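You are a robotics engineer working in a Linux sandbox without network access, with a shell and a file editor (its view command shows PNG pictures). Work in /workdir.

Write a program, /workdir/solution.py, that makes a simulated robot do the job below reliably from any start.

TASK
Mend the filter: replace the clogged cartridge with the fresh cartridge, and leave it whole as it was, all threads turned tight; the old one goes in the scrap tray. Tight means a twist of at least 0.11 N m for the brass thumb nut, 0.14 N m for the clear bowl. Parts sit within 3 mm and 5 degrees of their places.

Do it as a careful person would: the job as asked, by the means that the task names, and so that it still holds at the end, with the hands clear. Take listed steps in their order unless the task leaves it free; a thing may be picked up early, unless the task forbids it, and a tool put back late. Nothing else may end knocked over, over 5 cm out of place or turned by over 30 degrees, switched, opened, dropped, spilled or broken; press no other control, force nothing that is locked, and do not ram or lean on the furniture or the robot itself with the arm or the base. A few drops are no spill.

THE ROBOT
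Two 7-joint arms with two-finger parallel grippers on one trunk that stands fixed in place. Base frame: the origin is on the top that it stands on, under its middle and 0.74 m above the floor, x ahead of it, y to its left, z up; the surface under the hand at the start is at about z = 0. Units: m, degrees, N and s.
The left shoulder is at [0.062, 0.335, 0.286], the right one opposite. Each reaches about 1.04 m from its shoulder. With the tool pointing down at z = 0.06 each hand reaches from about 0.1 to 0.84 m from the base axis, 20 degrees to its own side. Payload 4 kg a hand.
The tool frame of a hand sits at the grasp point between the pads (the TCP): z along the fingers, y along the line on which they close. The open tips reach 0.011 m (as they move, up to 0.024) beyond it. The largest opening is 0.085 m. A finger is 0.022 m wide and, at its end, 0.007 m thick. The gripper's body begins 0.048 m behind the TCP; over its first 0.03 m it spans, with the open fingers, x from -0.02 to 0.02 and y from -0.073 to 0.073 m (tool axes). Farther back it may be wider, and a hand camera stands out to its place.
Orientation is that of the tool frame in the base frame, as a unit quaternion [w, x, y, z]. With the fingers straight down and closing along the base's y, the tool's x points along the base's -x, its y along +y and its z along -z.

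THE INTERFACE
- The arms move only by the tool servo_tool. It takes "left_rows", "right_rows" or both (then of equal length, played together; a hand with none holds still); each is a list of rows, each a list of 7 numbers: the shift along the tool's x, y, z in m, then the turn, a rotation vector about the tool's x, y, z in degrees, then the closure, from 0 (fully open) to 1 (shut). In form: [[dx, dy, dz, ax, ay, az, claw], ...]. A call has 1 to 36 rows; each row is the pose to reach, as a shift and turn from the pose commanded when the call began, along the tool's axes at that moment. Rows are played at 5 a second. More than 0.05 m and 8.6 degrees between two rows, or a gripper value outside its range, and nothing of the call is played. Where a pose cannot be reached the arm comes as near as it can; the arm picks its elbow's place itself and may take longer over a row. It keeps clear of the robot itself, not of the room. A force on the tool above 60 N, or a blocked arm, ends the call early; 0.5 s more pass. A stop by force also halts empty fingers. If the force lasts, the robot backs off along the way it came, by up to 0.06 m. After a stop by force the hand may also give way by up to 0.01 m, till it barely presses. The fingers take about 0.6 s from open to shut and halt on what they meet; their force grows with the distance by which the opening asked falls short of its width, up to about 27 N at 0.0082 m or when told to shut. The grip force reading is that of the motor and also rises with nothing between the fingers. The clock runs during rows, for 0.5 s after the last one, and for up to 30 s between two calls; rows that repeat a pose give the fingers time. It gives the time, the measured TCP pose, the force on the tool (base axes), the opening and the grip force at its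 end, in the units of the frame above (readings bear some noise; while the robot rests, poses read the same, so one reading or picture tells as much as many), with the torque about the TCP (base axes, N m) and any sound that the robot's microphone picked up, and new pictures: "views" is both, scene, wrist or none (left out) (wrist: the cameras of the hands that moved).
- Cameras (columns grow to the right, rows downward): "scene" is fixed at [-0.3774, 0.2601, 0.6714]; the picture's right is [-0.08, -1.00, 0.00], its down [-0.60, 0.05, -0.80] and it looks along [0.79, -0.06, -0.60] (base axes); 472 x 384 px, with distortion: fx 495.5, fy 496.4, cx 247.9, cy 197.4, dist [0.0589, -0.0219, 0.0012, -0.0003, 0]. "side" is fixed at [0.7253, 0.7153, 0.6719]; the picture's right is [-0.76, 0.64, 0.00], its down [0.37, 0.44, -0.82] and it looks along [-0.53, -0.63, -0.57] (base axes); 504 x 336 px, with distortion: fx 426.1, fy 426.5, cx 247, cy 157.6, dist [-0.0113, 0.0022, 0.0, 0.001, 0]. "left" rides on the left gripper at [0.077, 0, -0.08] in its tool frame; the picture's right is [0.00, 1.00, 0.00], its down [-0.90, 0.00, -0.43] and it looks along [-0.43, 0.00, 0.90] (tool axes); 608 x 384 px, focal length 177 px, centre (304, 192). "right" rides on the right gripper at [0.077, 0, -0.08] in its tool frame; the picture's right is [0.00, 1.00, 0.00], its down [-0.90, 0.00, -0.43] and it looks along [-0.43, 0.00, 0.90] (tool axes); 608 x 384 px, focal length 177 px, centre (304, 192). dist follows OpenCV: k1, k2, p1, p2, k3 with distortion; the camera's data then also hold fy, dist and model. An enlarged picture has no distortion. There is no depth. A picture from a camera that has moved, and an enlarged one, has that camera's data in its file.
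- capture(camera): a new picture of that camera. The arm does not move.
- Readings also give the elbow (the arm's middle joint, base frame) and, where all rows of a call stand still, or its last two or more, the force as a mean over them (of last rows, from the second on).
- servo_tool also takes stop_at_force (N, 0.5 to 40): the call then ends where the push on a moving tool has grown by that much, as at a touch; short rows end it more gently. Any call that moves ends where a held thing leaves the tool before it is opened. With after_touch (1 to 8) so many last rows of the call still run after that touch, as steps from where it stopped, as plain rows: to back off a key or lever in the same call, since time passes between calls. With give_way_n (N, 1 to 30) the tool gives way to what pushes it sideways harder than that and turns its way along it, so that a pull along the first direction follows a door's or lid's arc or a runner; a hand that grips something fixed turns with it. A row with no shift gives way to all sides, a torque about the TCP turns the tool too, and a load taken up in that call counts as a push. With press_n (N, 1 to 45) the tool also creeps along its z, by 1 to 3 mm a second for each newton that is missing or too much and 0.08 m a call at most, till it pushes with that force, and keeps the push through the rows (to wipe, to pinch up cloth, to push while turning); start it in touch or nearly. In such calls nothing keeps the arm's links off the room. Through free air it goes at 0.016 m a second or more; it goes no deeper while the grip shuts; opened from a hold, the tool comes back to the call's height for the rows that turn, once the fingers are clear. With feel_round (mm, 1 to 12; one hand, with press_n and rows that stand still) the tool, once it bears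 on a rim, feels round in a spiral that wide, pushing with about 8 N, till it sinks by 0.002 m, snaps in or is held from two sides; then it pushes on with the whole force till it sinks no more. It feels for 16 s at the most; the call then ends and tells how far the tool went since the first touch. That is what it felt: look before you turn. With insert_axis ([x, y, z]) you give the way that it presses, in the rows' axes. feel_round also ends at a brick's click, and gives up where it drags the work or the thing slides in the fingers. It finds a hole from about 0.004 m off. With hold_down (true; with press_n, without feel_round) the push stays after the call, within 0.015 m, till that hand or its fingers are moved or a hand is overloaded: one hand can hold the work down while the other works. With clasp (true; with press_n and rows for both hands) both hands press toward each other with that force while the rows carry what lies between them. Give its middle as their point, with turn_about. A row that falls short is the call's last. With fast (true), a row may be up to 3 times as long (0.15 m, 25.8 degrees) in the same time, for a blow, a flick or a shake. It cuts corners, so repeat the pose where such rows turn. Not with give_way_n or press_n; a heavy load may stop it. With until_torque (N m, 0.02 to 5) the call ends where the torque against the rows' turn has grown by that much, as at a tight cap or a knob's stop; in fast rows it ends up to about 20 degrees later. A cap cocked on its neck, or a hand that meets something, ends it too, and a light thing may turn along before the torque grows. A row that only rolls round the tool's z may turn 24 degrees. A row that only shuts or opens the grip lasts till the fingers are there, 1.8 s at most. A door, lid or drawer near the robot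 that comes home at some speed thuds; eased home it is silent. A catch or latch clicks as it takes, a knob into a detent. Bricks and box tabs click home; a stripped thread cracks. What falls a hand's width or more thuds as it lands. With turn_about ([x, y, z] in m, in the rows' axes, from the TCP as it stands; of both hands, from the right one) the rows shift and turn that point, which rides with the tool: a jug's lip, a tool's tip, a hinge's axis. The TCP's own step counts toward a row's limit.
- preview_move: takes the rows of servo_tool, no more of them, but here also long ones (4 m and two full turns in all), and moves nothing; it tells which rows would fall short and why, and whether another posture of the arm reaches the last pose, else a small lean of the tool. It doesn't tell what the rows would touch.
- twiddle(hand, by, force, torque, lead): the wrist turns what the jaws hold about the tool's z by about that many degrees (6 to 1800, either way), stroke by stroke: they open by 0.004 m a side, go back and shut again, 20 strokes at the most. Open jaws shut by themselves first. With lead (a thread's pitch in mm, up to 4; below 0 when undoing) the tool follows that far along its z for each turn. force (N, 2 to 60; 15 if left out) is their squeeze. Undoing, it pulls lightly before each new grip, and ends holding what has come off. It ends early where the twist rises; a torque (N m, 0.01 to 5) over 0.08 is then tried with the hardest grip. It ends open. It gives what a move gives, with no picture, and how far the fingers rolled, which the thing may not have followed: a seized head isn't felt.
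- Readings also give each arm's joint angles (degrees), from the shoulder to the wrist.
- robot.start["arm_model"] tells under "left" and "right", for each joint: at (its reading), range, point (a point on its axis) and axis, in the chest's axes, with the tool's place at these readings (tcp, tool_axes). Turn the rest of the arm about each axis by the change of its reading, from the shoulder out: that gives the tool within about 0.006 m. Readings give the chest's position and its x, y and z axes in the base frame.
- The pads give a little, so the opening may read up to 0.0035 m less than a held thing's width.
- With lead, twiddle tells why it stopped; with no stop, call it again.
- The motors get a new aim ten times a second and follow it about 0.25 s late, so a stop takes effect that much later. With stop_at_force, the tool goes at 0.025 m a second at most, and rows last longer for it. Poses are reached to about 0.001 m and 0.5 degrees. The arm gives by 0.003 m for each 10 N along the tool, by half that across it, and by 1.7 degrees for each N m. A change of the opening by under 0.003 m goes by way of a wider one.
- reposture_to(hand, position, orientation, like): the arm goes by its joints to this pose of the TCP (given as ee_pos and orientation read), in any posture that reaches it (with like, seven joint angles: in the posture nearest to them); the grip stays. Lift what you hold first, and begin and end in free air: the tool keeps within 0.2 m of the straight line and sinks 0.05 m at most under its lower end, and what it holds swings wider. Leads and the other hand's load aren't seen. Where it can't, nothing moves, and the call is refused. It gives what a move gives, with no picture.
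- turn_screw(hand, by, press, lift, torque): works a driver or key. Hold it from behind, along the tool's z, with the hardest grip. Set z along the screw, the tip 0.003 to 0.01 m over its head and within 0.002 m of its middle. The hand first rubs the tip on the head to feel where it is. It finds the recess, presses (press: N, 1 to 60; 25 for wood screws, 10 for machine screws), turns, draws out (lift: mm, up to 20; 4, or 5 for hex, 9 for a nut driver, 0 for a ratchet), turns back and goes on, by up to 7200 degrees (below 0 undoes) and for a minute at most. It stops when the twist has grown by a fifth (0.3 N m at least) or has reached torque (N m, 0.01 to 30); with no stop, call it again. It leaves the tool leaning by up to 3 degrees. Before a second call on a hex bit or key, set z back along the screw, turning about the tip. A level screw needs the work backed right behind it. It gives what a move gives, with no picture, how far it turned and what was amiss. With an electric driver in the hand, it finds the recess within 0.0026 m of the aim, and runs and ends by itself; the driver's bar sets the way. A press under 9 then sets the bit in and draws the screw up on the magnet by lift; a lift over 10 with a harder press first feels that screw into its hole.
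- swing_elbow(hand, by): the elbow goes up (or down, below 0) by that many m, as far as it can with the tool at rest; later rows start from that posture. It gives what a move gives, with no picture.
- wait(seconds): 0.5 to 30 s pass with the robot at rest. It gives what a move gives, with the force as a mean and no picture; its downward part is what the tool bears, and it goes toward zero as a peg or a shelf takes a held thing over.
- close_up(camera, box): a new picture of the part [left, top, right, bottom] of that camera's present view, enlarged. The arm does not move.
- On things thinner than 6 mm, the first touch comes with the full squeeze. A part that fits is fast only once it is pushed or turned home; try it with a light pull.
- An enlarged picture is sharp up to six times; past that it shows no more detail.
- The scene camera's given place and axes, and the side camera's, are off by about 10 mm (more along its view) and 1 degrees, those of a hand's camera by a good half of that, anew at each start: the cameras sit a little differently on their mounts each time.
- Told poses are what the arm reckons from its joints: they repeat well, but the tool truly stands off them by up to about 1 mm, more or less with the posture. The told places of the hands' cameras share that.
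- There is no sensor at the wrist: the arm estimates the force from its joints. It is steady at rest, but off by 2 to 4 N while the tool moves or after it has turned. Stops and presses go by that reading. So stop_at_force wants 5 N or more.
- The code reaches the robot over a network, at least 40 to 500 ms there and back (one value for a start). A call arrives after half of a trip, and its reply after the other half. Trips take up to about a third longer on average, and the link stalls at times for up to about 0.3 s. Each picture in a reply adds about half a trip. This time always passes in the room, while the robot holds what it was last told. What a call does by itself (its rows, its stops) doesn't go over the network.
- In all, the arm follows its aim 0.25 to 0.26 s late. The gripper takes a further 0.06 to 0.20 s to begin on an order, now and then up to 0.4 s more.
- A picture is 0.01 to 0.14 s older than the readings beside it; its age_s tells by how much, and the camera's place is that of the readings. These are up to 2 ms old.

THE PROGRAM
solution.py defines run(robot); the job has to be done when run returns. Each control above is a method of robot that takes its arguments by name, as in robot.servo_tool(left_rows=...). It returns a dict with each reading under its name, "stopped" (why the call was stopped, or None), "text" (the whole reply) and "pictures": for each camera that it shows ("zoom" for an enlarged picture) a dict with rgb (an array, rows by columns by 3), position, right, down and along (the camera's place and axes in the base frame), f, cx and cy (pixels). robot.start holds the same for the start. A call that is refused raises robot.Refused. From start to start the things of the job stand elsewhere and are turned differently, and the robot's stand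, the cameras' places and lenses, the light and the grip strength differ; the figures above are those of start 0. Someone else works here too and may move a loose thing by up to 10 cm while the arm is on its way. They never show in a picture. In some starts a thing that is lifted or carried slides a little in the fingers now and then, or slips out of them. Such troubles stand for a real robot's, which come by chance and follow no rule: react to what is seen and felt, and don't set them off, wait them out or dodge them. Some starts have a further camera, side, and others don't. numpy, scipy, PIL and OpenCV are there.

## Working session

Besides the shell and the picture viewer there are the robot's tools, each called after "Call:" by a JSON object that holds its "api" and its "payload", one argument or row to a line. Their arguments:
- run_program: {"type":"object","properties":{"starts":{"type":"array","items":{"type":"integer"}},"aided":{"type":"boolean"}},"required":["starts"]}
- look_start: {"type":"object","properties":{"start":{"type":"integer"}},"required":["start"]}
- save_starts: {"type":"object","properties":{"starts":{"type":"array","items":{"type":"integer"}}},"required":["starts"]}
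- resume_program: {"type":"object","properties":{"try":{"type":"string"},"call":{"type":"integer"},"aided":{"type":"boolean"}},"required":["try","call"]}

Start 0 reads:
time_s: 0.0
left_ee_pos: [0.4315, 0.4548, 0.3879]
left_orientation: [0.001, 0.0, 1.0, 0.0]
left_force: [0.0, 0.0, 0.0]
left_ft_torque: [0.0, 0.0, 0.0]
left_opening: 0.0852
left_finger_force: 0.1
left_joint angles: [22.8, 13.6, 54.9, 81.1, -11.1, 90.9, -148.8]
left_elbow: [0.1589, 0.297, 0.6939]
right_ee_pos: [0.3758, 0.007, 0.3554]
right_orientation: [0.0, 0.0, 1.0, 0.0]
right_force: [0.0, 0.0, 0.0]
right_ft_torque: [0.0, 0.0, 0.0]
right_opening: 0.0852
right_finger_force: 0.1
right_joint angles: [48.1, 20.5, 2.1, 72.2, -0.7, 87.3, 133.9]
right_elbow: [0.163, -0.224, 0.6799]
chest position: [0.0, -0.0, 0.2856]
chest axes: [[1.0, 0.0, 0.0], [0.0, 1.0, 0.0], [0.0, 0.0, 1.0]]
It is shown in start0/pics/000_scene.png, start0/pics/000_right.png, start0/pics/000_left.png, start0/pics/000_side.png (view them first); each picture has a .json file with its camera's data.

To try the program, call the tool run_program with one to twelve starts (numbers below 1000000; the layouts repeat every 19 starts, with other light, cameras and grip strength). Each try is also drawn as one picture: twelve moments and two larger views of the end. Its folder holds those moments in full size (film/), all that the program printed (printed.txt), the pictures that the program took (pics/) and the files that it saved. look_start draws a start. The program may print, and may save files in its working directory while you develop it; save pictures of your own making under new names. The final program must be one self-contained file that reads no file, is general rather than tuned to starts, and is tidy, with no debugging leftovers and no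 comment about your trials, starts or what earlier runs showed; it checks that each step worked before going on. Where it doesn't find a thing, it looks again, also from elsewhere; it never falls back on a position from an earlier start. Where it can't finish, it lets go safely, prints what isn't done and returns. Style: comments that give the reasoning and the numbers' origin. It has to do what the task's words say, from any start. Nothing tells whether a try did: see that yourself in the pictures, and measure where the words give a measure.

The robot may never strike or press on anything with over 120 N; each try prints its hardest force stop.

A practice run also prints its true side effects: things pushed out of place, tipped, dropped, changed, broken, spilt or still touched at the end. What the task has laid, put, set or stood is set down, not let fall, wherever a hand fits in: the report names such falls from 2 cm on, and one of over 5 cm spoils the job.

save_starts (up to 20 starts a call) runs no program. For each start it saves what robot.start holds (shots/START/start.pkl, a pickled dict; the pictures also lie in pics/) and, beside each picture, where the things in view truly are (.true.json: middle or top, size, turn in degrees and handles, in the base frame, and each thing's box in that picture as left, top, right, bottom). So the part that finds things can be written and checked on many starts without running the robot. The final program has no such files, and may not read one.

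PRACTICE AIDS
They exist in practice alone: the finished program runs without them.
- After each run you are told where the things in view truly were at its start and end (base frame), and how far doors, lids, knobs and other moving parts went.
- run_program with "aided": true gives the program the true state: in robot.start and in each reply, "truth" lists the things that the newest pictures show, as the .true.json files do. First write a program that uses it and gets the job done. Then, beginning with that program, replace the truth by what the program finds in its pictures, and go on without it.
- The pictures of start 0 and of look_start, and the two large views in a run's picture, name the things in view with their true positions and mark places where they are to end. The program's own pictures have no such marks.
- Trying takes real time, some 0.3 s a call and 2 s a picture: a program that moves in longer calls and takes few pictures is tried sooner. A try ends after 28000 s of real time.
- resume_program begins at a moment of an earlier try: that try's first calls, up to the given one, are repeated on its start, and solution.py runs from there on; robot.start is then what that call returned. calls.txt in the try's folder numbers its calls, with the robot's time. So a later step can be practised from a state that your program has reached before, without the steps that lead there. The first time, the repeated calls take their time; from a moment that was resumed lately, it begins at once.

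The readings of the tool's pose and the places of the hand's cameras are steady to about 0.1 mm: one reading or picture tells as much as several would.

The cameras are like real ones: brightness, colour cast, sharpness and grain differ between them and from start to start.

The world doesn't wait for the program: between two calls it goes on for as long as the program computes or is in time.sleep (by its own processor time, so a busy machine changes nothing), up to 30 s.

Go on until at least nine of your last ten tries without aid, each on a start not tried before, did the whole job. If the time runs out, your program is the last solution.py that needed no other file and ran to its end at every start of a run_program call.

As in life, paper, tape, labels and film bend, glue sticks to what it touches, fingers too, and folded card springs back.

```bash
cd /workdir && ls -laR . | head -50 && for f in start0/pics/*.json; do echo $f; cat $f; echo; done; nproc; free -g; python3 -c "import cv2, scipy, numpy; print(cv2.__version__, scipy.__version__, numpy.__version__)"
```

```text
.:
total 16
drwxr-xr-x  4 agent agent 4096 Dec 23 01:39 .
drwxr-xr-x 22 root  root  4096 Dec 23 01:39 ..
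drwxr-xr-x  2 agent agent 4096 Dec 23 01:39 pics
drwxr-xr-x  3 agent agent 4096 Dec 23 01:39 start0

./pics:
total 8
drwxr-xr-x 2 agent agent 4096 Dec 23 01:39 .
drwxr-xr-x 4 agent agent 4096 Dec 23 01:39 ..

./start0:
total 12
drwxr-xr-x 3 agent agent 4096 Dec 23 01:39 .
drwxr-xr-x 4 agent agent 4096 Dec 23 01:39 ..
drwxr-xr-x 2 agent agent 4096 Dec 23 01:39 pics

./start0/pics:
total 1188
drwxr-xr-x 2 agent agent   4096 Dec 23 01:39 .
drwxr-xr-x 3 agent agent   4096 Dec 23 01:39 ..
-rw-r--r-- 1 agent agent    195 Jan  1  1970 000_left.json
-rw-r--r-- 1 agent agent 377918 Jan  1  1970 000_left.png
-rw-r--r-- 1 agent agent    196 Jan  1  1970 000_right.json
-rw-r--r-- 1 agent agent 308428 Jan  1  1970 000_right.png
-rw-r--r-- 1 agent agent    277 Jan  1  1970 000_scene.json
-rw-r--r-- 1 agent agent 262030 Jan  1  1970 000_scene.png
-rw-r--r-- 1 agent agent    272 Jan  1  1970 000_side.json
-rw-r--r-- 1 agent agent 234998 Jan  1  1970 000_side.png
start0/pics/000_left.json
{"position": [0.3544, 0.4547, 0.4681], "right": [0.0002, 1.0, 0.0003], "down": [0.9021, -0.0004, 0.4315], "along": [0.4315, 0.0001, -0.9021], "f": 177.2, "cx": 304.0, "cy": 192.0, "age_s": 0.018}
start0/pics/000_right.json
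{"position": [0.2991, 0.0076, 0.435], "right": [0.0007, 1.0, -0.0006], "down": [0.9022, -0.0004, 0.4314], "along": [0.4314, -0.0008, -0.9022], "f": 177.2, "cx": 304.0, "cy": 192.0, "age_s": 0.014}
start0/pics/000_scene.json
{"position": [-0.3774, 0.2601, 0.6714], "right": [-0.079, -0.9969, 0.0], "down": [-0.6031, 0.0478, -0.7962], "along": [0.7938, -0.0629, -0.605], "f": 495.5, "cx": 247.9, "cy": 197.4, "fy": 496.4, "dist": [0.0589, -0.0219, 0.0012, -0.0003, 0], "model": "radial", "age_s": 0.061}
start0/pics/000_side.json
{"position": [0.7253, 0.7153, 0.6719], "right": [-0.7645, 0.6447, 0.0], "down": [0.3701, 0.4389, -0.8188], "along": [-0.5278, -0.6259, -0.5741], "f": 426.1, "cx": 247.0, "cy": 157.6, "fy": 426.5, "dist": [-0.0113, 0.0022, 0.0, 0.001, 0], "model": "radial", "age_s": 0.071}
2
               total        used        free      shared  buff/cache   available
Mem:               3           0           3           0           0           3
Swap:              0           0           0
4.12.0 1.16.1 2.3.5
```

View /workdir/start0/pics/000_scene.png

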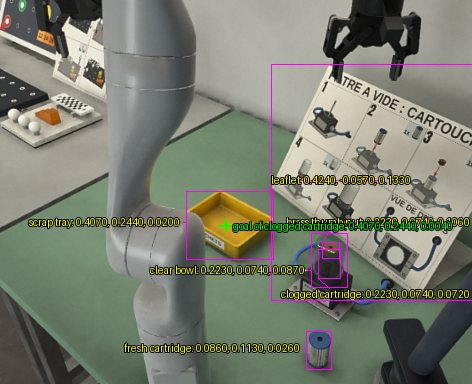

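View /workdir/start0/pics/000_right.png

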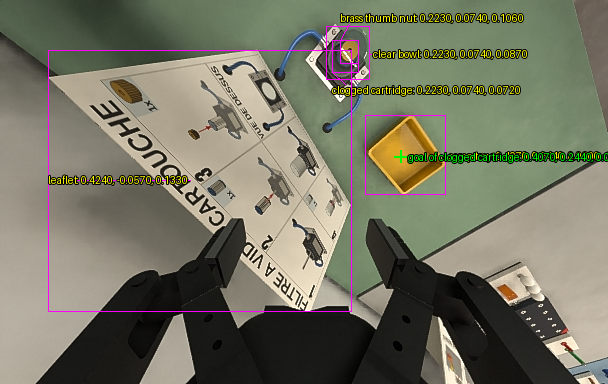

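View /workdir/start0/pics/000_left.png

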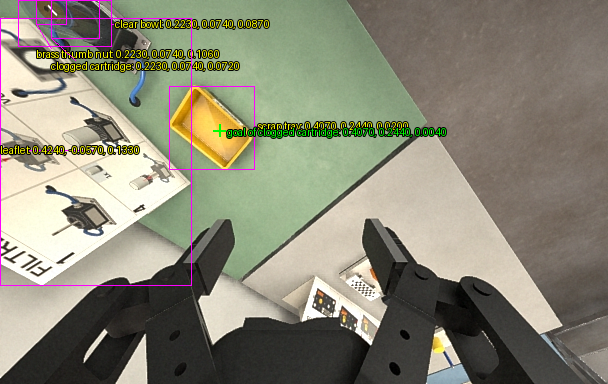

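View /workdir/start0/pics/000_side.png

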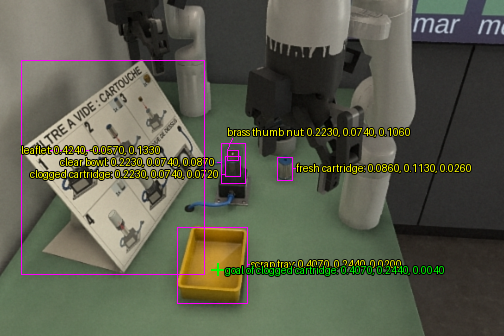

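Call:
{"api": "save_starts", "payload": {
  "starts": [0,1,2,3,4,5,6,7,8,9,10,11,12,13,14,15,16,17,18]
}}

```text
shots/0: start.pkl, pics/000_scene.true.json, pics/000_right.true.json, pics/000_left.true.json, pics/000_side.true.json
shots/1: start.pkl, pics/000_scene.true.json, pics/000_right.true.json, pics/000_left.true.json, pics/000_side.true.json
shots/2: start.pkl, pics/000_scene.true.json, pics/000_right.true.json, pics/000_left.true.json, pics/000_side.true.json
shots/3: start.pkl, pics/000_scene.true.json, pics/000_right.true.json, pics/000_left.true.json, pics/000_side.true.json
shots/4: start.pkl, pics/000_scene.true.json, pics/000_right.true.json, pics/000_left.true.json, pics/000_side.true.json
shots/5: start.pkl, pics/000_scene.true.json, pics/000_right.true.json, pics/000_left.true.json, pics/000_side.true.json
shots/6: start.pkl, pics/000_scene.true.json, pics/000_right.true.json, pics/000_left.true.json, pics/000_side.true.json
shots/7: start.pkl, pics/000_scene.true.json, pics/000_right.true.json, pics/000_left.true.json, pics/000_side.true.json
shots/8: start.pkl, pics/000_scene.true.json, pics/000_right.true.json, pics/000_left.true.json, pics/000_side.true.json
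shots/9: start.pkl, pics/000_scene.true.json, pics/000_right.true.json, pics/000_left.true.json, pics/000_side.true.json
shots/10: start.pkl, pics/000_scene.true.json, pics/000_right.true.json, pics/000_left.true.json, pics/000_side.true.json
shots/11: start.pkl, pics/000_scene.true.json, pics/000_right.true.json, pics/000_left.true.json, pics/000_side.true.json
shots/12: start.pkl, pics/000_scene.true.json, pics/000_right.true.json, pics/000_left.true.json, pics/000_side.true.json
shots/13: start.pkl, pics/000_scene.true.json, pics/000_right.true.json, pics/000_left.true.json, pics/000_side.true.json
shots/14: start.pkl, pics/000_scene.true.json, pics/000_right.true.json, pics/000_left.true.json, pics/000_side.true.json
shots/15: start.pkl, pics/000_scene.true.json, pics/000_right.true.json, pics/000_left.true.json, pics/000_side.true.json
shots/16: start.pkl, pics/000_scene.true.json, pics/000_right.true.json, pics/000_left.true.json, pics/000_side.true.json
shots/17: start.pkl, pics/000_scene.true.json, pics/000_right.true.json, pics/000_left.true.json, pics/000_side.true.json
shots/18: start.pkl, pics/000_scene.true.json, pics/000_right.true.json, pics/000_left.true.json, pics/000_side.true.json
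```

```bash
cd /workdir && ls -R shots/0 && cat shots/0/pics/000_scene.true.json; echo; python3 -c "
import pickle
d=pickle.load(open('shots/0/start.pkl','rb'))
for k,v in d.items():
    if k=='pictures':
        for c,p in v.items(): print(c,{a:(b if a!='rgb' else b.shape) for a,b in p.items()})
    else: print(k,':',v)
"
```

```text
shots/0:
pics
start.pkl

shots/0/pics:
000_left.json
000_left.png
000_left.true.json
000_right.json
000_right.png
000_right.true.json
000_scene.json
000_scene.png
000_scene.true.json
000_side.json
000_side.png
000_side.true.json
{"time_s": 0.0, "things": [{"name": "fresh cartridge", "centre": [0.086, 0.113, 0.026], "size": [0.034, 0.034, 0.052], "yaw": -34.0, "tilt": 0, "foot_top_z": [0.0, 0.052], "box": [306, 331, 331, 369]}, {"name": "brass thumb nut", "centre": [0.223, 0.074, 0.106], "size": [0.026, 0.026, 0.016], "yaw": -135.0, "tilt": 0, "foot_top_z": [0.098, 0.114], "box": [322, 242, 339, 258]}, {"name": "clear bowl", "centre": [0.223, 0.074, 0.087], "size": [0.055, 0.055, 0.081], "yaw": -135.0, "tilt": 0, "foot_top_z": [0.046, 0.127], "box": [311, 233, 347, 287]}, {"name": "clogged cartridge", "centre": [0.223, 0.074, 0.072], "size": [0.034, 0.034, 0.052], "yaw": -135.0, "tilt": 0, "foot_top_z": [0.046, 0.098], "box": [318, 249, 340, 278]}, {"name": "scrap tray", "top": [0.407, 0.244, 0.004], "size": [0.134, 0.094], "yaw": -135.0}, {"name": "leaflet", "centre": [0.424, -0.057, 0.133], "size": [0.42, 0.193, 0.265], "yaw": -148.0, "tilt": 0, "foot_top_z": [0.0, 0.265], "box": [271, 64, 498, 300]}, {"name": "scrap tray", "centre": [0.407, 0.244, 0.02], "size": [0.15, 0.11, 0.04], "yaw": -135.0, "tilt": 0, "foot_top_z": [0.0, 0.04], "box": [186, 191, 273, 259]}]}
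stopped : None
text : time_s: 0.0
left_ee_pos: [0.4315, 0.4548, 0.3879]
left_orientation: [0.001, 0.0, 1.0, 0.0]
left_force: [0.0, 0.0, 0.0]
left_ft_torque: [0.0, 0.0, 0.0]
left_opening: 0.0852
left_finger_force: 0.1
left_joint angles: [22.8, 13.6, 54.9, 81.1, -11.1, 90.9, -148.8]
left_elbow: [0.1589, 0.297, 0.6939]
right_ee_pos: [0.3758, 0.007, 0.3554]
right_orientation: [0.0, 0.0, 1.0, 0.0]
right_force: [0.0, 0.0, 0.0]
right_ft_torque: [0.0, 0.0, 0.0]
right_opening: 0.0852
right_finger_force: 0.1
right_joint angles: [48.1, 20.5, 2.1, 72.2, -0.7, 87.3, 133.9]
right_elbow: [0.163, -0.224, 0.6799]
chest position: [0.0, -0.0, 0.2856]
chest axes: [[1.0, 0.0, 0.0], [0.0, 1.0, 0.0], [0.0, 0.0, 1.0]]
time_s : 0.0
left_ee_pos : [0.4315, 0.4548, 0.3879]
left_orientation : [0.001, 0.0, 1.0, 0.0]
left_force : [0.0, 0.0, 0.0]
left_ft_torque : [0.0, 0.0, 0.0]
left_opening : 0.0852
left_finger_force : 0.1
left_joint angles : [22.8, 13.6, 54.9, 81.1, -11.1, 90.9, -148.8]
left_elbow : [0.1589, 0.297, 0.6939]
right_ee_pos : [0.3758, 0.007, 0.3554]
right_orientation : [0.0, 0.0, 1.0, 0.0]
right_force : [0.0, 0.0, 0.0]
right_ft_torque : [0.0, 0.0, 0.0]
right_opening : 0.0852
right_finger_force : 0.1
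right_joint angles : [48.1, 20.5, 2.1, 72.2, -0.7, 87.3, 133.9]
right_elbow : [0.163, -0.224, 0.6799]
chest position : [0.0, -0.0, 0.2856]
chest axes : [[1.0, 0.0, 0.0], [0.0, 1.0, 0.0], [0.0, 0.0, 1.0]]
scene {'position': array([-0.3774,  0.2601,  0.6714]), 'right': array([-0.079 , -0.9969,  0.    ]), 'down': array([-0.6031,  0.0478, -0.7962]), 'along': array([ 0.7938, -0.0629, -0.605 ]), 'f': 495.5, 'cx': 247.9, 'cy': 197.4, 'fy': 496.4, 'dist': array([ 0.0589, -0.0219,  0.0012, -0.0003,  0.    ]), 'model': 'radial', 'age_s': 0.061, 'rgb': (384, 472, 3)}
right {'position': array([0.2991, 0.0076, 0.435 ]), 'right': array([ 7.e-04,  1.e+00, -6.e-04]), 'down': array([ 9.022e-01, -4.000e-04,  4.314e-01]), 'along': array([ 4.314e-01, -8.000e-04, -9.022e-01]), 'f': 177.2, 'cx': 304.0, 'cy': 192.0, 'age_s': 0.014, 'rgb': (384, 608, 3)}
left {'position': array([0.3544, 0.4547, 0.4681]), 'right': array([2.e-04, 1.e+00, 3.e-04]), 'down': array([ 9.021e-01, -4.000e-04,  4.315e-01]), 'along': array([ 4.315e-01,  1.000e-04, -9.021e-01]), 'f': 177.2, 'cx': 304.0, 'cy': 192.0, 'age_s': 0.018, 'rgb': (384, 608, 3)}
side {'position': array([0.7253, 0.7153, 0.6719]), 'right': array([-0.7645,  0.6447,  0.    ]), 'down': array([ 0.3701,  0.4389, -0.8188]), 'along': array([-0.5278, -0.6259, -0.5741]), 'f': 426.1, 'cx': 247.0, 'cy': 157.6, 'fy': 426.5, 'dist': array([-0.0113,  0.0022,  0.    ,  0.001 ,  0.    ]), 'model': 'radial', 'age_s': 0.071, 'rgb': (336, 504, 3)}
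arm_model : {'left': {'at': [22.75, 13.58, 54.92, 81.14, -11.09, 90.86, -148.78], 'range': [[-175.0, 175.0], [-126.0, 126.0], [-175.0, 175.0], [2.0, 145.0], [-175.0, 175.0], [-117.0, 117.0], [-175.0, 175.0]], 'point': [[0.06, 0.33, -0.1283], [0.0621, 0.335, 0.0], [0.1101, 0.3217, 0.2045], [0.1589, 0.2973, 0.4078], [0.3404, 0.4, 0.41], [0.4311, 0.4547, 0.4117], [0.4314, 0.4547, 0.2443]], 'axis': [[0.0, 0.0, -1.0], [0.3867, 0.9222, 0.0], [0.2166, -0.0908, 0.972], [-0.5114, 0.8376, 0.1922], [0.855, 0.5183, 0.0164], [-0.5184, 0.8552, -0.0002], [0.0013, 0.0006, -1.0]], 'slides': [False, False, False, False, False, False, False], 'tcp': [0.4316, 0.4548, 0.1022], 'tool_axes': [[-1.0, -0.0001, -0.0013], [-0.0001, 1.0, 0.0006], [0.0013, 0.0006, -1.0]]}, 'right': {'at': [48.06, 20.53, 2.06, 72.22, -0.68, 87.26, 133.87], 'range': [[-175.0, 175.0], [-126.0, 126.0], [-175.0, 175.0], [2.0, 145.0], [-175.0, 175.0], [-117.0, 117.0], [-175.0, 175.0]], 'point': [[0.06, -0.33, -0.1283], [0.064, -0.3336, 0.0], [0.118, -0.283, 0.1971], [0.1627, -0.2237, 0.394], [0.3025, -0.0692, 0.384], [0.3757, 0.0071, 0.379], [0.3757, 0.0072, 0.2115]], 'axis': [[0.0, 0.0, 1.0], [-0.7439, 0.6683, 0.0], [-0.2343, -0.2608, -0.9365], [-0.7209, 0.6929, -0.0126], [-0.6926, -0.7198, 0.0476], [-0.7206, 0.6933, -0.0008], [-0.0007, 0.0004, 1.0]], 'slides': [False, False, False, False, False, False, False], 'tcp': [0.3758, 0.0071, 0.0695], 'tool_axes': [[-1.0, 0.0005, -0.0007], [0.0005, 1.0, -0.0004], [0.0007, -0.0004, -1.0]]}}
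```

```bash
cd /workdir && python3 -c "
import json,glob,pickle
for s in range(19):
    T={}
    for f in sorted(glob.glob(f'shots/{s}/pics/*.true.json')):
        d=json.load(open(f))
        cam=f.split('_')[-1].split('.')[0]
        for t in (d if isinstance(d,list) else d['things']):
            T.setdefault(t['name'],[t,[]])[1].append(cam)
    d=pickle.load(open(f'shots/{s}/start.pkl','rb'))
    print(s,d['left_ee_pos'],d['right_ee_pos'],d['chest position'],list(d['pictures']))
    for n,(t,c) in T.items(): print('   ',{k:v for k,v in t.items() if k!='box'},c)
"
```

```text
0 [0.4315, 0.4548, 0.3879] [0.3758, 0.007, 0.3554] [0.0, -0.0, 0.2856] ['scene', 'right', 'left', 'side']
    {'name': 'fresh cartridge', 'centre': [0.086, 0.113, 0.026], 'size': [0.034, 0.034, 0.052], 'yaw': -34.0, 'tilt': 0, 'foot_top_z': [0.0, 0.052]} ['left', 'right', 'scene', 'side']
    {'name': 'brass thumb nut', 'centre': [0.223, 0.074, 0.106], 'size': [0.026, 0.026, 0.016], 'yaw': -135.0, 'tilt': 0, 'foot_top_z': [0.098, 0.114]} ['left', 'right', 'scene', 'side']
    {'name': 'clear bowl', 'centre': [0.223, 0.074, 0.087], 'size': [0.055, 0.055, 0.081], 'yaw': -135.0, 'tilt': 0, 'foot_top_z': [0.046, 0.127]} ['left', 'right', 'scene', 'side']
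    {'name': 'clogged cartridge', 'centre': [0.223, 0.074, 0.072], 'size': [0.034, 0.034, 0.052], 'yaw': -135.0, 'tilt': 0, 'foot_top_z': [0.046, 0.098]} ['left', 'right', 'scene', 'side']
    {'name': 'scrap tray', 'top': [0.407, 0.244, 0.004], 'size': [0.134, 0.094], 'yaw': -135.0} ['left', 'left', 'right', 'right', 'scene', 'scene', 'side', 'side']
    {'name': 'leaflet', 'centre': [0.424, -0.057, 0.133], 'size': [0.42, 0.193, 0.265], 'yaw': -148.0, 'tilt': 0, 'foot_top_z': [0.0, 0.265]} ['left', 'right', 'scene', 'side']
1 [0.4476, 0.4378, 0.376] [0.374, -0.0428, 0.4013] [-0.0001, -0.0001, 0.2858] ['scene', 'right', 'left', 'side']
    {'name': 'fresh cartridge', 'centre': [0.096, 0.011, 0.026], 'size': [0.034, 0.034, 0.052], 'yaw': -60.0, 'tilt': 0, 'foot_top_z': [0.0, 0.052]} ['left', 'right', 'scene', 'side']
    {'name': 'brass thumb nut', 'centre': [0.223, 0.074, 0.106], 'size': [0.026, 0.026, 0.016], 'yaw': -135.0, 'tilt': 0, 'foot_top_z': [0.098, 0.114]} ['left', 'right', 'scene', 'side']
    {'name': 'clear bowl', 'centre': [0.223, 0.074, 0.087], 'size': [0.055, 0.055, 0.081], 'yaw': -135.0, 'tilt': 0, 'foot_top_z': [0.046, 0.127]} ['left', 'right', 'scene', 'side']
    {'name': 'clogged cartridge', 'centre': [0.223, 0.074, 0.072], 'size': [0.034, 0.034, 0.052], 'yaw': -135.0, 'tilt': 0, 'foot_top_z': [0.046, 0.098]} ['left', 'right', 'scene', 'side']
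    {'name': 'scrap tray', 'top': [0.407, 0.244, 0.004], 'size': [0.134, 0.094], 'yaw': -135.0} ['left', 'left', 'right', 'right', 'scene', 'scene', 'side', 'side']
    {'name': 'leaflet', 'centre': [0.412, -0.109, 0.133], 'size': [0.42, 0.193, 0.265], 'yaw': -137.0, 'tilt': 0, 'foot_top_z': [0.0, 0.265]} ['left', 'right', 'scene', 'side']
2 [0.3636, 0.4701, 0.3739] [0.3686, 0.0726, 0.4095] [-0.0001, 0.0001, 0.2858] ['scene', 'right', 'left', 'side']
    {'name': 'fresh cartridge', 'centre': [0.212, 0.01, 0.026], 'size': [0.034, 0.034, 0.052], 'yaw': -160.0, 'tilt': 0, 'foot_top_z': [0.0, 0.052]} ['left', 'right', 'scene', 'side']
    {'name': 'brass thumb nut', 'centre': [0.205, 0.11, 0.106], 'size': [0.026, 0.026, 0.016], 'yaw': -90.0, 'tilt': 0, 'foot_top_z': [0.098, 0.114]} ['left', 'right', 'scene', 'side']
    {'name': 'clear bowl', 'centre': [0.205, 0.11, 0.087], 'size': [0.055, 0.055, 0.081], 'yaw': -90.0, 'tilt': 0, 'foot_top_z': [0.046, 0.127]} ['left', 'right', 'scene', 'side']
    {'name': 'clogged cartridge', 'centre': [0.205, 0.11, 0.072], 'size': [0.034, 0.034, 0.052], 'yaw': -90.0, 'tilt': 0, 'foot_top_z': [0.046, 0.098]} ['left', 'right', 'scene', 'side']
    {'name': 'scrap tray', 'top': [0.215, 0.36, 0.004], 'size': [0.134, 0.094], 'yaw': -90.0} ['left', 'left', 'right', 'right', 'scene', 'scene', 'side', 'side']
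    {'name': 'leaflet', 'centre': [0.471, 0.089, 0.133], 'size': [0.42, 0.193, 0.265], 'yaw': -77.0, 'tilt': 0, 'foot_top_z': [0.0, 0.265]} ['left', 'right', 'scene', 'side']
3 [0.4098, 0.5296, 0.3734] [0.46, 0.0041, 0.3613] [-0.0, 0.0001, 0.2859] ['scene', 'right', 'left', 'side']
    {'name': 'fresh cartridge', 'centre': [0.075, 0.112, 0.026], 'size': [0.034, 0.034, 0.052], 'yaw': 133.0, 'tilt': 0, 'foot_top_z': [0.0, 0.052]} ['left', 'right', 'scene', 'side']
    {'name': 'brass thumb nut', 'centre': [0.223, 0.074, 0.106], 'size': [0.026, 0.026, 0.016], 'yaw': -135.0, 'tilt': 0, 'foot_top_z': [0.098, 0.114]} ['left', 'right', 'scene', 'side']
    {'name': 'clear bowl', 'centre': [0.223, 0.074, 0.087], 'size': [0.055, 0.055, 0.081], 'yaw': -135.0, 'tilt': 0, 'foot_top_z': [0.046, 0.127]} ['left', 'right', 'scene', 'side']
    {'name': 'clogged cartridge', 'centre': [0.223, 0.074, 0.072], 'size': [0.034, 0.034, 0.052], 'yaw': -135.0, 'tilt': 0, 'foot_top_z': [0.046, 0.098]} ['left', 'right', 'scene', 'side']
    {'name': 'scrap tray', 'top': [0.407, 0.244, 0.004], 'size': [0.134, 0.094], 'yaw': -135.0} ['left', 'left', 'right', 'right', 'scene', 'scene', 'side', 'side']
    {'name': 'leaflet', 'centre': [0.419, -0.083, 0.133], 'size': [0.42, 0.193, 0.265], 'yaw': -117.0, 'tilt': 0, 'foot_top_z': [0.0, 0.265]} ['left', 'right', 'scene', 'side']
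4 [0.3916, 0.3776, 0.3589] [0.3715, -0.0609, 0.3308] [-0.0001, 0.0001, 0.2858] ['scene', 'right', 'left', 'side']
    {'name': 'fresh cartridge', 'centre': [0.025, -0.111, 0.026], 'size': [0.034, 0.034, 0.052], 'yaw': 156.0, 'tilt': 0, 'foot_top_z': [0.0, 0.052]} ['left', 'right', 'scene', 'side']
    {'name': 'brass thumb nut', 'centre': [0.223, 0.074, 0.106], 'size': [0.026, 0.026, 0.016], 'yaw': -135.0, 'tilt': 0, 'foot_top_z': [0.098, 0.114]} ['left', 'right', 'scene', 'side']
    {'name': 'clear bowl', 'centre': [0.223, 0.074, 0.087], 'size': [0.055, 0.055, 0.081], 'yaw': -135.0, 'tilt': 0, 'foot_top_z': [0.046, 0.127]} ['left', 'right', 'scene', 'side']
    {'name': 'clogged cartridge', 'centre': [0.223, 0.074, 0.072], 'size': [0.034, 0.034, 0.052], 'yaw': -135.0, 'tilt': 0, 'foot_top_z': [0.046, 0.098]} ['left', 'right', 'scene', 'side']
    {'name': 'scrap tray', 'top': [0.407, 0.244, 0.004], 'size': [0.134, 0.094], 'yaw': -135.0} ['left', 'left', 'right', 'right', 'scene', 'scene', 'side', 'side']
    {'name': 'leaflet', 'centre': [0.451, -0.108, 0.133], 'size': [0.42, 0.193, 0.265], 'yaw': -132.0, 'tilt': 0, 'foot_top_z': [0.0, 0.265]} ['left', 'right', 'scene', 'side']
5 [0.3832, 0.4963, 0.3761] [0.3755, 0.0281, 0.2823] [0.0, -0.0, 0.286] ['scene', 'right', 'left', 'side']
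    {'name': 'fresh cartridge', 'centre': [0.209, 0.018, 0.026], 'size': [0.034, 0.034, 0.052], 'yaw': 164.0, 'tilt': 0, 'foot_top_z': [0.0, 0.052]} ['left', 'right', 'scene', 'side']
    {'name': 'brass thumb nut', 'centre': [0.305, 0.11, 0.106], 'size': [0.026, 0.026, 0.016], 'yaw': -90.0, 'tilt': 0, 'foot_top_z': [0.098, 0.114]} ['left', 'right', 'scene', 'side']
    {'name': 'clear bowl', 'centre': [0.305, 0.11, 0.087], 'size': [0.055, 0.055, 0.081], 'yaw': -90.0, 'tilt': 0, 'foot_top_z': [0.046, 0.127]} ['left', 'right', 'scene', 'side']
    {'name': 'clogged cartridge', 'centre': [0.305, 0.11, 0.072], 'size': [0.034, 0.034, 0.052], 'yaw': -90.0, 'tilt': 0, 'foot_top_z': [0.046, 0.098]} ['left', 'right', 'scene', 'side']
    {'name': 'scrap tray', 'top': [0.315, 0.36, 0.004], 'size': [0.134, 0.094], 'yaw': -90.0} ['left', 'left', 'right', 'right', 'scene', 'scene', 'side', 'side']
    {'name': 'leaflet', 'centre': [0.556, 0.244, 0.133], 'size': [0.42, 0.193, 0.265], 'yaw': -98.0, 'tilt': 0, 'foot_top_z': [0.0, 0.265]} ['left', 'right', 'scene', 'side']
6 [0.3819, 0.4972, 0.3091] [0.3753, 0.0241, 0.2822] [0.0001, 0.0001, 0.2858] ['scene', 'right', 'left', 'side']
    {'name': 'fresh cartridge', 'centre': [0.203, -0.184, 0.026], 'size': [0.034, 0.034, 0.052], 'yaw': -60.0, 'tilt': 0, 'foot_top_z': [0.0, 0.052]} ['left', 'right', 'scene', 'side']
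    {'name': 'brass thumb nut', 'centre': [0.205, 0.11, 0.106], 'size': [0.026, 0.026, 0.016], 'yaw': -90.0, 'tilt': 0, 'foot_top_z': [0.098, 0.114]} ['left', 'right', 'scene', 'side']
    {'name': 'clear bowl', 'centre': [0.205, 0.11, 0.087], 'size': [0.055, 0.055, 0.081], 'yaw': -90.0, 'tilt': 0, 'foot_top_z': [0.046, 0.127]} ['left', 'right', 'scene', 'side']
    {'name': 'clogged cartridge', 'centre': [0.205, 0.11, 0.072], 'size': [0.034, 0.034, 0.052], 'yaw': -90.0, 'tilt': 0, 'foot_top_z': [0.046, 0.098]} ['left', 'right', 'scene', 'side']
    {'name': 'scrap tray', 'top': [0.215, 0.36, 0.004], 'size': [0.134, 0.094], 'yaw': -90.0} ['left', 'left', 'right', 'right', 'scene', 'scene', 'side', 'side']
    {'name': 'leaflet', 'centre': [0.467, 0.041, 0.133], 'size': [0.42, 0.193, 0.265], 'yaw': -75.0, 'tilt': 0, 'foot_top_z': [0.0, 0.265]} ['left', 'right', 'scene', 'side']
7 [0.3252, 0.3254, 0.3859] [0.3761, -0.0071, 0.2824] [0.0, -0.0, 0.2858] ['scene', 'right', 'left', 'side']
    {'name': 'fresh cartridge', 'centre': [0.037, 0.081, 0.026], 'size': [0.034, 0.034, 0.052], 'yaw': 135.0, 'tilt': 0, 'foot_top_z': [0.0, 0.052]} ['left', 'right', 'scene', 'side']
    {'name': 'brass thumb nut', 'centre': [0.223, 0.074, 0.106], 'size': [0.026, 0.026, 0.016], 'yaw': -135.0, 'tilt': 0, 'foot_top_z': [0.098, 0.114]} ['left', 'right', 'scene', 'side']
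    {'name': 'clear bowl', 'centre': [0.223, 0.074, 0.087], 'size': [0.055, 0.055, 0.081], 'yaw': -135.0, 'tilt': 0, 'foot_top_z': [0.046, 0.127]} ['left', 'right', 'scene', 'side']
    {'name': 'clogged cartridge', 'centre': [0.223, 0.074, 0.072], 'size': [0.034, 0.034, 0.052], 'yaw': -135.0, 'tilt': 0, 'foot_top_z': [0.046, 0.098]} ['left', 'right', 'scene', 'side']
    {'name': 'scrap tray', 'top': [0.407, 0.244, 0.004], 'size': [0.134, 0.094], 'yaw': -135.0} ['left', 'left', 'right', 'right', 'scene', 'scene', 'side', 'side']
    {'name': 'leaflet', 'centre': [0.418, -0.106, 0.133], 'size': [0.42, 0.193, 0.265], 'yaw': -137.0, 'tilt': 0, 'foot_top_z': [0.0, 0.265]} ['left', 'right', 'scene', 'side']
8 [0.4346, 0.4519, 0.3676] [0.3761, 0.016, 0.3525] [-0.0001, -0.0001, 0.286] ['scene', 'right', 'left', 'side']
    {'name': 'fresh cartridge', 'centre': [0.172, 0.0, 0.026], 'size': [0.034, 0.034, 0.052], 'yaw': 101.0, 'tilt': 0, 'foot_top_z': [0.0, 0.052]} ['left', 'right', 'scene', 'side']
    {'name': 'brass thumb nut', 'centre': [0.305, 0.11, 0.106], 'size': [0.026, 0.026, 0.016], 'yaw': -90.0, 'tilt': 0, 'foot_top_z': [0.098, 0.114]} ['left', 'right', 'scene', 'side']
    {'name': 'clear bowl', 'centre': [0.305, 0.11, 0.087], 'size': [0.055, 0.055, 0.081], 'yaw': -90.0, 'tilt': 0, 'foot_top_z': [0.046, 0.127]} ['left', 'right', 'scene', 'side']
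    {'name': 'clogged cartridge', 'centre': [0.305, 0.11, 0.072], 'size': [0.034, 0.034, 0.052], 'yaw': -90.0, 'tilt': 0, 'foot_top_z': [0.046, 0.098]} ['left', 'right', 'scene', 'side']
    {'name': 'scrap tray', 'top': [0.315, 0.36, 0.004], 'size': [0.134, 0.094], 'yaw': -90.0} ['left', 'left', 'right', 'right', 'scene', 'scene', 'side', 'side']
    {'name': 'leaflet', 'centre': [0.552, 0.039, 0.133], 'size': [0.42, 0.193, 0.265], 'yaw': -96.0, 'tilt': 0, 'foot_top_z': [0.0, 0.265]} ['left', 'right', 'scene', 'side']
9 [0.4581, 0.0353, 0.3797] [0.3808, -0.388, 0.3114] [0.0001, 0.0, 0.2857] ['scene', 'right', 'left', 'side']
    {'name': 'fresh cartridge', 'centre': [0.308, -0.252, 0.026], 'size': [0.034, 0.034, 0.052], 'yaw': -67.0, 'tilt': 0, 'foot_top_z': [0.0, 0.052]} ['left', 'right', 'scene', 'side']
    {'name': 'brass thumb nut', 'centre': [0.205, -0.09, 0.106], 'size': [0.026, 0.026, 0.016], 'yaw': -90.0, 'tilt': 0, 'foot_top_z': [0.098, 0.114]} ['left', 'right', 'scene', 'side']
    {'name': 'clear bowl', 'centre': [0.205, -0.09, 0.087], 'size': [0.055, 0.055, 0.081], 'yaw': -90.0, 'tilt': 0, 'foot_top_z': [0.046, 0.127]} ['left', 'right', 'scene', 'side']
    {'name': 'clogged cartridge', 'centre': [0.205, -0.09, 0.072], 'size': [0.034, 0.034, 0.052], 'yaw': -90.0, 'tilt': 0, 'foot_top_z': [0.046, 0.098]} ['left', 'right', 'scene', 'side']
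    {'name': 'scrap tray', 'top': [0.215, 0.16, 0.004], 'size': [0.134, 0.094], 'yaw': -90.0} ['left', 'right', 'scene', 'side']
    {'name': 'leaflet', 'centre': [0.495, -0.002, 0.133], 'size': [0.42, 0.193, 0.265], 'yaw': -91.0, 'tilt': 0, 'foot_top_z': [0.0, 0.265]} ['left', 'right', 'scene', 'side']
10 [0.4179, 0.4887, 0.3731] [0.3732, 0.0467, 0.3437] [-0.0002, 0.0, 0.2859] ['scene', 'right', 'left', 'side']
    {'name': 'fresh cartridge', 'centre': [0.379, 0.105, 0.026], 'size': [0.034, 0.034, 0.052], 'yaw': 180.0, 'tilt': 0, 'foot_top_z': [0.0, 0.052]} ['left', 'right', 'scene', 'side']
    {'name': 'brass thumb nut', 'centre': [0.305, 0.11, 0.106], 'size': [0.026, 0.026, 0.016], 'yaw': -90.0, 'tilt': 0, 'foot_top_z': [0.098, 0.114]} ['left', 'right', 'scene', 'side']
    {'name': 'clear bowl', 'centre': [0.305, 0.11, 0.087], 'size': [0.055, 0.055, 0.081], 'yaw': -90.0, 'tilt': 0, 'foot_top_z': [0.046, 0.127]} ['left', 'right', 'scene', 'side']
    {'name': 'clogged cartridge', 'centre': [0.305, 0.11, 0.072], 'size': [0.034, 0.034, 0.052], 'yaw': -90.0, 'tilt': 0, 'foot_top_z': [0.046, 0.098]} ['left', 'right', 'scene', 'side']
    {'name': 'scrap tray', 'top': [0.315, 0.36, 0.004], 'size': [0.134, 0.094], 'yaw': -90.0} ['left', 'left', 'right', 'right', 'scene', 'scene', 'side', 'side']
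    {'name': 'leaflet', 'centre': [0.566, 0.023, 0.133], 'size': [0.42, 0.193, 0.265], 'yaw': -83.0, 'tilt': 0, 'foot_top_z': [0.0, 0.265]} ['left', 'right', 'scene', 'side']
11 [0.4624, 0.4238, 0.3107] [0.4533, -0.0776, 0.36] [0.0001, -0.0, 0.2856] ['scene', 'right', 'left', 'side']
    {'name': 'fresh cartridge', 'centre': [0.042, -0.136, 0.026], 'size': [0.034, 0.034, 0.052], 'yaw': -179.0, 'tilt': 0, 'foot_top_z': [0.0, 0.052]} ['left', 'right', 'scene', 'side']
    {'name': 'brass thumb nut', 'centre': [0.223, 0.074, 0.106], 'size': [0.026, 0.026, 0.016], 'yaw': -135.0, 'tilt': 0, 'foot_top_z': [0.098, 0.114]} ['left', 'right', 'scene', 'side']
    {'name': 'clear bowl', 'centre': [0.223, 0.074, 0.087], 'size': [0.055, 0.055, 0.081], 'yaw': -135.0, 'tilt': 0, 'foot_top_z': [0.046, 0.127]} ['left', 'right', 'scene', 'side']
    {'name': 'clogged cartridge', 'centre': [0.223, 0.074, 0.072], 'size': [0.034, 0.034, 0.052], 'yaw': -135.0, 'tilt': 0, 'foot_top_z': [0.046, 0.098]} ['left', 'right', 'scene', 'side']
    {'name': 'scrap tray', 'top': [0.407, 0.244, 0.004], 'size': [0.134, 0.094], 'yaw': -135.0} ['left', 'left', 'right', 'right', 'scene', 'scene', 'side', 'side']
    {'name': 'leaflet', 'centre': [0.401, -0.093, 0.133], 'size': [0.42, 0.193, 0.265], 'yaw': -126.0, 'tilt': 0, 'foot_top_z': [0.0, 0.265]} ['left', 'right', 'scene', 'side']
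12 [0.4286, 0.5384, 0.3654] [0.375, 0.0344, 0.3107] [0.0001, -0.0001, 0.2856] ['scene', 'right', 'left', 'side']
    {'name': 'fresh cartridge', 'centre': [0.215, 0.195, 0.026], 'size': [0.034, 0.034, 0.052], 'yaw': -156.0, 'tilt': 0, 'foot_top_z': [0.0, 0.052]} ['left', 'right', 'scene', 'side']
    {'name': 'brass thumb nut', 'centre': [0.223, 0.074, 0.106], 'size': [0.026, 0.026, 0.016], 'yaw': -135.0, 'tilt': 0, 'foot_top_z': [0.098, 0.114]} ['left', 'right', 'scene', 'side']
    {'name': 'clear bowl', 'centre': [0.223, 0.074, 0.087], 'size': [0.055, 0.055, 0.081], 'yaw': -135.0, 'tilt': 0, 'foot_top_z': [0.046, 0.127]} ['left', 'right', 'scene', 'side']
    {'name': 'clogged cartridge', 'centre': [0.223, 0.074, 0.072], 'size': [0.034, 0.034, 0.052], 'yaw': -135.0, 'tilt': 0, 'foot_top_z': [0.046, 0.098]} ['left', 'right', 'scene', 'side']
    {'name': 'scrap tray', 'top': [0.407, 0.244, 0.004], 'size': [0.134, 0.094], 'yaw': -135.0} ['left', 'left', 'right', 'right', 'scene', 'scene', 'side', 'side']
    {'name': 'leaflet', 'centre': [0.426, -0.101, 0.133], 'size': [0.42, 0.193, 0.265], 'yaw': -121.0, 'tilt': 0, 'foot_top_z': [0.0, 0.265]} ['left', 'right', 'scene', 'side']
13 [0.4025, 0.4316, 0.3376] [0.3734, -0.0475, 0.4071] [-0.0001, 0.0, 0.2858] ['scene', 'right', 'left', 'side']
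    {'name': 'fresh cartridge', 'centre': [0.158, -0.007, 0.026], 'size': [0.034, 0.034, 0.052], 'yaw': 30.0, 'tilt': 0, 'foot_top_z': [0.0, 0.052]} ['left', 'right', 'scene', 'side']
    {'name': 'brass thumb nut', 'centre': [0.223, 0.074, 0.106], 'size': [0.026, 0.026, 0.016], 'yaw': -135.0, 'tilt': 0, 'foot_top_z': [0.098, 0.114]} ['left', 'right', 'scene', 'side']
    {'name': 'clear bowl', 'centre': [0.223, 0.074, 0.087], 'size': [0.055, 0.055, 0.081], 'yaw': -135.0, 'tilt': 0, 'foot_top_z': [0.046, 0.127]} ['left', 'right', 'scene', 'side']
    {'name': 'clogged cartridge', 'centre': [0.223, 0.074, 0.072], 'size': [0.034, 0.034, 0.052], 'yaw': -135.0, 'tilt': 0, 'foot_top_z': [0.046, 0.098]} ['left', 'right', 'scene', 'side']
    {'name': 'scrap tray', 'top': [0.407, 0.244, 0.004], 'size': [0.134, 0.094], 'yaw': -135.0} ['left', 'left', 'right', 'right', 'scene', 'scene', 'side', 'side']
    {'name': 'leaflet', 'centre': [0.415, -0.028, 0.133], 'size': [0.42, 0.193, 0.265], 'yaw': -138.0, 'tilt': 0, 'foot_top_z': [0.0, 0.265]} ['left', 'right', 'scene', 'side']
14 [0.4758, 0.562, 0.3158] [0.3698, 0.0694, 0.3839] [-0.0, -0.0001, 0.2859] ['scene', 'right', 'left', 'side']
    {'name': 'fresh cartridge', 'centre': [0.084, -0.089, 0.026], 'size': [0.034, 0.034, 0.052], 'yaw': 3.0, 'tilt': 0, 'foot_top_z': [0.0, 0.052]} ['left', 'right', 'scene', 'side']
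    {'name': 'brass thumb nut', 'centre': [0.205, 0.11, 0.106], 'size': [0.026, 0.026, 0.016], 'yaw': -90.0, 'tilt': 0, 'foot_top_z': [0.098, 0.114]} ['left', 'right', 'scene', 'side']
    {'name': 'clear bowl', 'centre': [0.205, 0.11, 0.087], 'size': [0.055, 0.055, 0.081], 'yaw': -90.0, 'tilt': 0, 'foot_top_z': [0.046, 0.127]} ['left', 'right', 'scene', 'side']
    {'name': 'clogged cartridge', 'centre': [0.205, 0.11, 0.072], 'size': [0.034, 0.034, 0.052], 'yaw': -90.0, 'tilt': 0, 'foot_top_z': [0.046, 0.098]} ['left', 'right', 'scene', 'side']
    {'name': 'scrap tray', 'top': [0.215, 0.36, 0.004], 'size': [0.134, 0.094], 'yaw': -90.0} ['left', 'left', 'right', 'right', 'scene', 'scene', 'side', 'side']
    {'name': 'leaflet', 'centre': [0.486, -0.004, 0.133], 'size': [0.42, 0.193, 0.265], 'yaw': -92.0, 'tilt': 0, 'foot_top_z': [0.0, 0.265]} ['left', 'right', 'scene', 'side']
15 [0.3898, 0.4909, 0.4023] [0.3754, 0.0234, 0.2824] [-0.0, -0.0, 0.2858] ['scene', 'right', 'left', 'side']
    {'name': 'fresh cartridge', 'centre': [0.226, -0.046, 0.026], 'size': [0.034, 0.034, 0.052], 'yaw': -144.0, 'tilt': 0, 'foot_top_z': [0.0, 0.052]} ['left', 'right', 'scene', 'side']
    {'name': 'brass thumb nut', 'centre': [0.305, 0.11, 0.106], 'size': [0.026, 0.026, 0.016], 'yaw': -90.0, 'tilt': 0, 'foot_top_z': [0.098, 0.114]} ['left', 'right', 'scene', 'side']
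    {'name': 'clear bowl', 'centre': [0.305, 0.11, 0.087], 'size': [0.055, 0.055, 0.081], 'yaw': -90.0, 'tilt': 0, 'foot_top_z': [0.046, 0.127]} ['left', 'right', 'scene', 'side']
    {'name': 'clogged cartridge', 'centre': [0.305, 0.11, 0.072], 'size': [0.034, 0.034, 0.052], 'yaw': -90.0, 'tilt': 0, 'foot_top_z': [0.046, 0.098]} ['left', 'right', 'scene', 'side']
    {'name': 'scrap tray', 'top': [0.315, 0.36, 0.004], 'size': [0.134, 0.094], 'yaw': -90.0} ['left', 'left', 'right', 'right', 'scene', 'scene', 'side', 'side']
    {'name': 'leaflet', 'centre': [0.556, 0.12, 0.133], 'size': [0.42, 0.193, 0.265], 'yaw': -84.0, 'tilt': 0, 'foot_top_z': [0.0, 0.265]} ['left', 'right', 'scene', 'side']
16 [0.4115, 0.3557, 0.3158] [0.3723, -0.0536, 0.307] [0.0001, -0.0, 0.2858] ['scene', 'right', 'left', 'side']
    {'name': 'fresh cartridge', 'centre': [0.366, -0.168, 0.026], 'size': [0.034, 0.034, 0.052], 'yaw': 112.0, 'tilt': 0, 'foot_top_z': [0.0, 0.052]} ['left', 'right', 'scene', 'side']
    {'name': 'brass thumb nut', 'centre': [0.305, 0.11, 0.106], 'size': [0.026, 0.026, 0.016], 'yaw': -90.0, 'tilt': 0, 'foot_top_z': [0.098, 0.114]} ['left', 'right', 'scene', 'side']
    {'name': 'clear bowl', 'centre': [0.305, 0.11, 0.087], 'size': [0.055, 0.055, 0.081], 'yaw': -90.0, 'tilt': 0, 'foot_top_z': [0.046, 0.127]} ['left', 'right', 'scene', 'side']
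    {'name': 'clogged cartridge', 'centre': [0.305, 0.11, 0.072], 'size': [0.034, 0.034, 0.052], 'yaw': -90.0, 'tilt': 0, 'foot_top_z': [0.046, 0.098]} ['left', 'right', 'scene', 'side']
    {'name': 'scrap tray', 'top': [0.315, 0.36, 0.004], 'size': [0.134, 0.094], 'yaw': -90.0} ['left', 'left', 'right', 'right', 'scene', 'scene', 'side', 'side']
    {'name': 'leaflet', 'centre': [0.534, 0.013, 0.133], 'size': [0.42, 0.193, 0.265], 'yaw': -87.0, 'tilt': 0, 'foot_top_z': [0.0, 0.265]} ['left', 'right', 'scene', 'side']
17 [0.3704, 0.0654, 0.4108] [0.3967, -0.233, 0.3659] [0.0001, 0.0001, 0.2858] ['scene', 'right', 'left', 'side']
    {'name': 'fresh cartridge', 'centre': [0.138, -0.126, 0.026], 'size': [0.034, 0.034, 0.052], 'yaw': -72.0, 'tilt': 0, 'foot_top_z': [0.0, 0.052]} ['left', 'right', 'scene', 'side']
    {'name': 'brass thumb nut', 'centre': [0.205, -0.09, 0.106], 'size': [0.026, 0.026, 0.016], 'yaw': -90.0, 'tilt': 0, 'foot_top_z': [0.098, 0.114]} ['left', 'right', 'scene', 'side']
    {'name': 'clear bowl', 'centre': [0.205, -0.09, 0.087], 'size': [0.055, 0.055, 0.081], 'yaw': -90.0, 'tilt': 0, 'foot_top_z': [0.046, 0.127]} ['left', 'right', 'scene', 'side']
    {'name': 'clogged cartridge', 'centre': [0.205, -0.09, 0.072], 'size': [0.034, 0.034, 0.052], 'yaw': -90.0, 'tilt': 0, 'foot_top_z': [0.046, 0.098]} ['left', 'right', 'scene', 'side']
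    {'name': 'scrap tray', 'top': [0.215, 0.16, 0.004], 'size': [0.134, 0.094], 'yaw': -90.0} ['left', 'left', 'right', 'right', 'scene', 'scene', 'side', 'side']
    {'name': 'leaflet', 'centre': [0.454, -0.171, 0.133], 'size': [0.42, 0.193, 0.265], 'yaw': -108.0, 'tilt': 0, 'foot_top_z': [0.0, 0.265]} ['left', 'right', 'scene', 'side']
18 [0.4501, 0.4357, 0.3492] [0.3757, 0.0166, 0.3541] [-0.0002, 0.0001, 0.2858] ['scene', 'right', 'left', 'side']
    {'name': 'fresh cartridge', 'centre': [0.257, -0.009, 0.026], 'size': [0.034, 0.034, 0.052], 'yaw': 3.0, 'tilt': 0, 'foot_top_z': [0.0, 0.052]} ['left', 'right', 'scene', 'side']
    {'name': 'brass thumb nut', 'centre': [0.305, 0.11, 0.106], 'size': [0.026, 0.026, 0.016], 'yaw': -90.0, 'tilt': 0, 'foot_top_z': [0.098, 0.114]} ['left', 'right', 'scene', 'side']
    {'name': 'clear bowl', 'centre': [0.305, 0.11, 0.087], 'size': [0.055, 0.055, 0.081], 'yaw': -90.0, 'tilt': 0, 'foot_top_z': [0.046, 0.127]} ['left', 'right', 'scene', 'side']
    {'name': 'clogged cartridge', 'centre': [0.305, 0.11, 0.072], 'size': [0.034, 0.034, 0.052], 'yaw': -90.0, 'tilt': 0, 'foot_top_z': [0.046, 0.098]} ['left', 'right', 'scene', 'side']
    {'name': 'scrap tray', 'top': [0.315, 0.36, 0.004], 'size': [0.134, 0.094], 'yaw': -90.0} ['left', 'left', 'right', 'right', 'scene', 'scene', 'side', 'side']
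    {'name': 'leaflet', 'centre': [0.547, 0.064, 0.133], 'size': [0.42, 0.193, 0.265], 'yaw': -104.0, 'tilt': 0, 'foot_top_z': [0.0, 0.265]} ['left', 'right', 'scene', 'side']
```

```bash
cd /workdir && mkdir -p dev && cat > dev/mont.py <<'E'
import sys,cv2,numpy as np
def mont(files,cols,out,scale=1.0,labels=None):
    ims=[cv2.imread(f) if isinstance(f,str) else f for f in files]
    ims=[cv2.resize(i,None,fx=scale,fy=scale,interpolation=cv2.INTER_AREA if scale<1 else cv2.INTER_CUBIC) for i in ims]
    h=max(i.shape[0] for i in ims);w=max(i.shape[1] for i in ims)
    rows=(len(ims)+cols-1)//cols
    M=np.zeros((rows*h,cols*w,3),np.uint8)
    for k,i in enumerate(ims):
        r,c=divmod(k,cols);M[r*h:r*h+i.shape[0],c*w:c*w+i.shape[1]]=i
        t=labels[k] if labels else (files[k][-28:] if isinstance(files[k],str) else str(k))
        cv2.putText(M,t,(c*w+3,r*h+14),0,0.45,(0,0,255),1)
    cv2.imwrite(out,M)
if __name__=='__main__':
    mont(sys.argv[4:],int(sys.argv[2]),sys.argv[1],float(sys.argv[3]))
E
python3 dev/mont.py /tmp/a.png 4 1 shots/{1,2,4,5,6,7,9,10,12,14,16,17}/pics/000_scene.png
python3 dev/mont.py /tmp/b.png 3 1 shots/{1,2,4,5,6,7,9,10,12}/pics/000_right.png
```

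```text
(no output)
```

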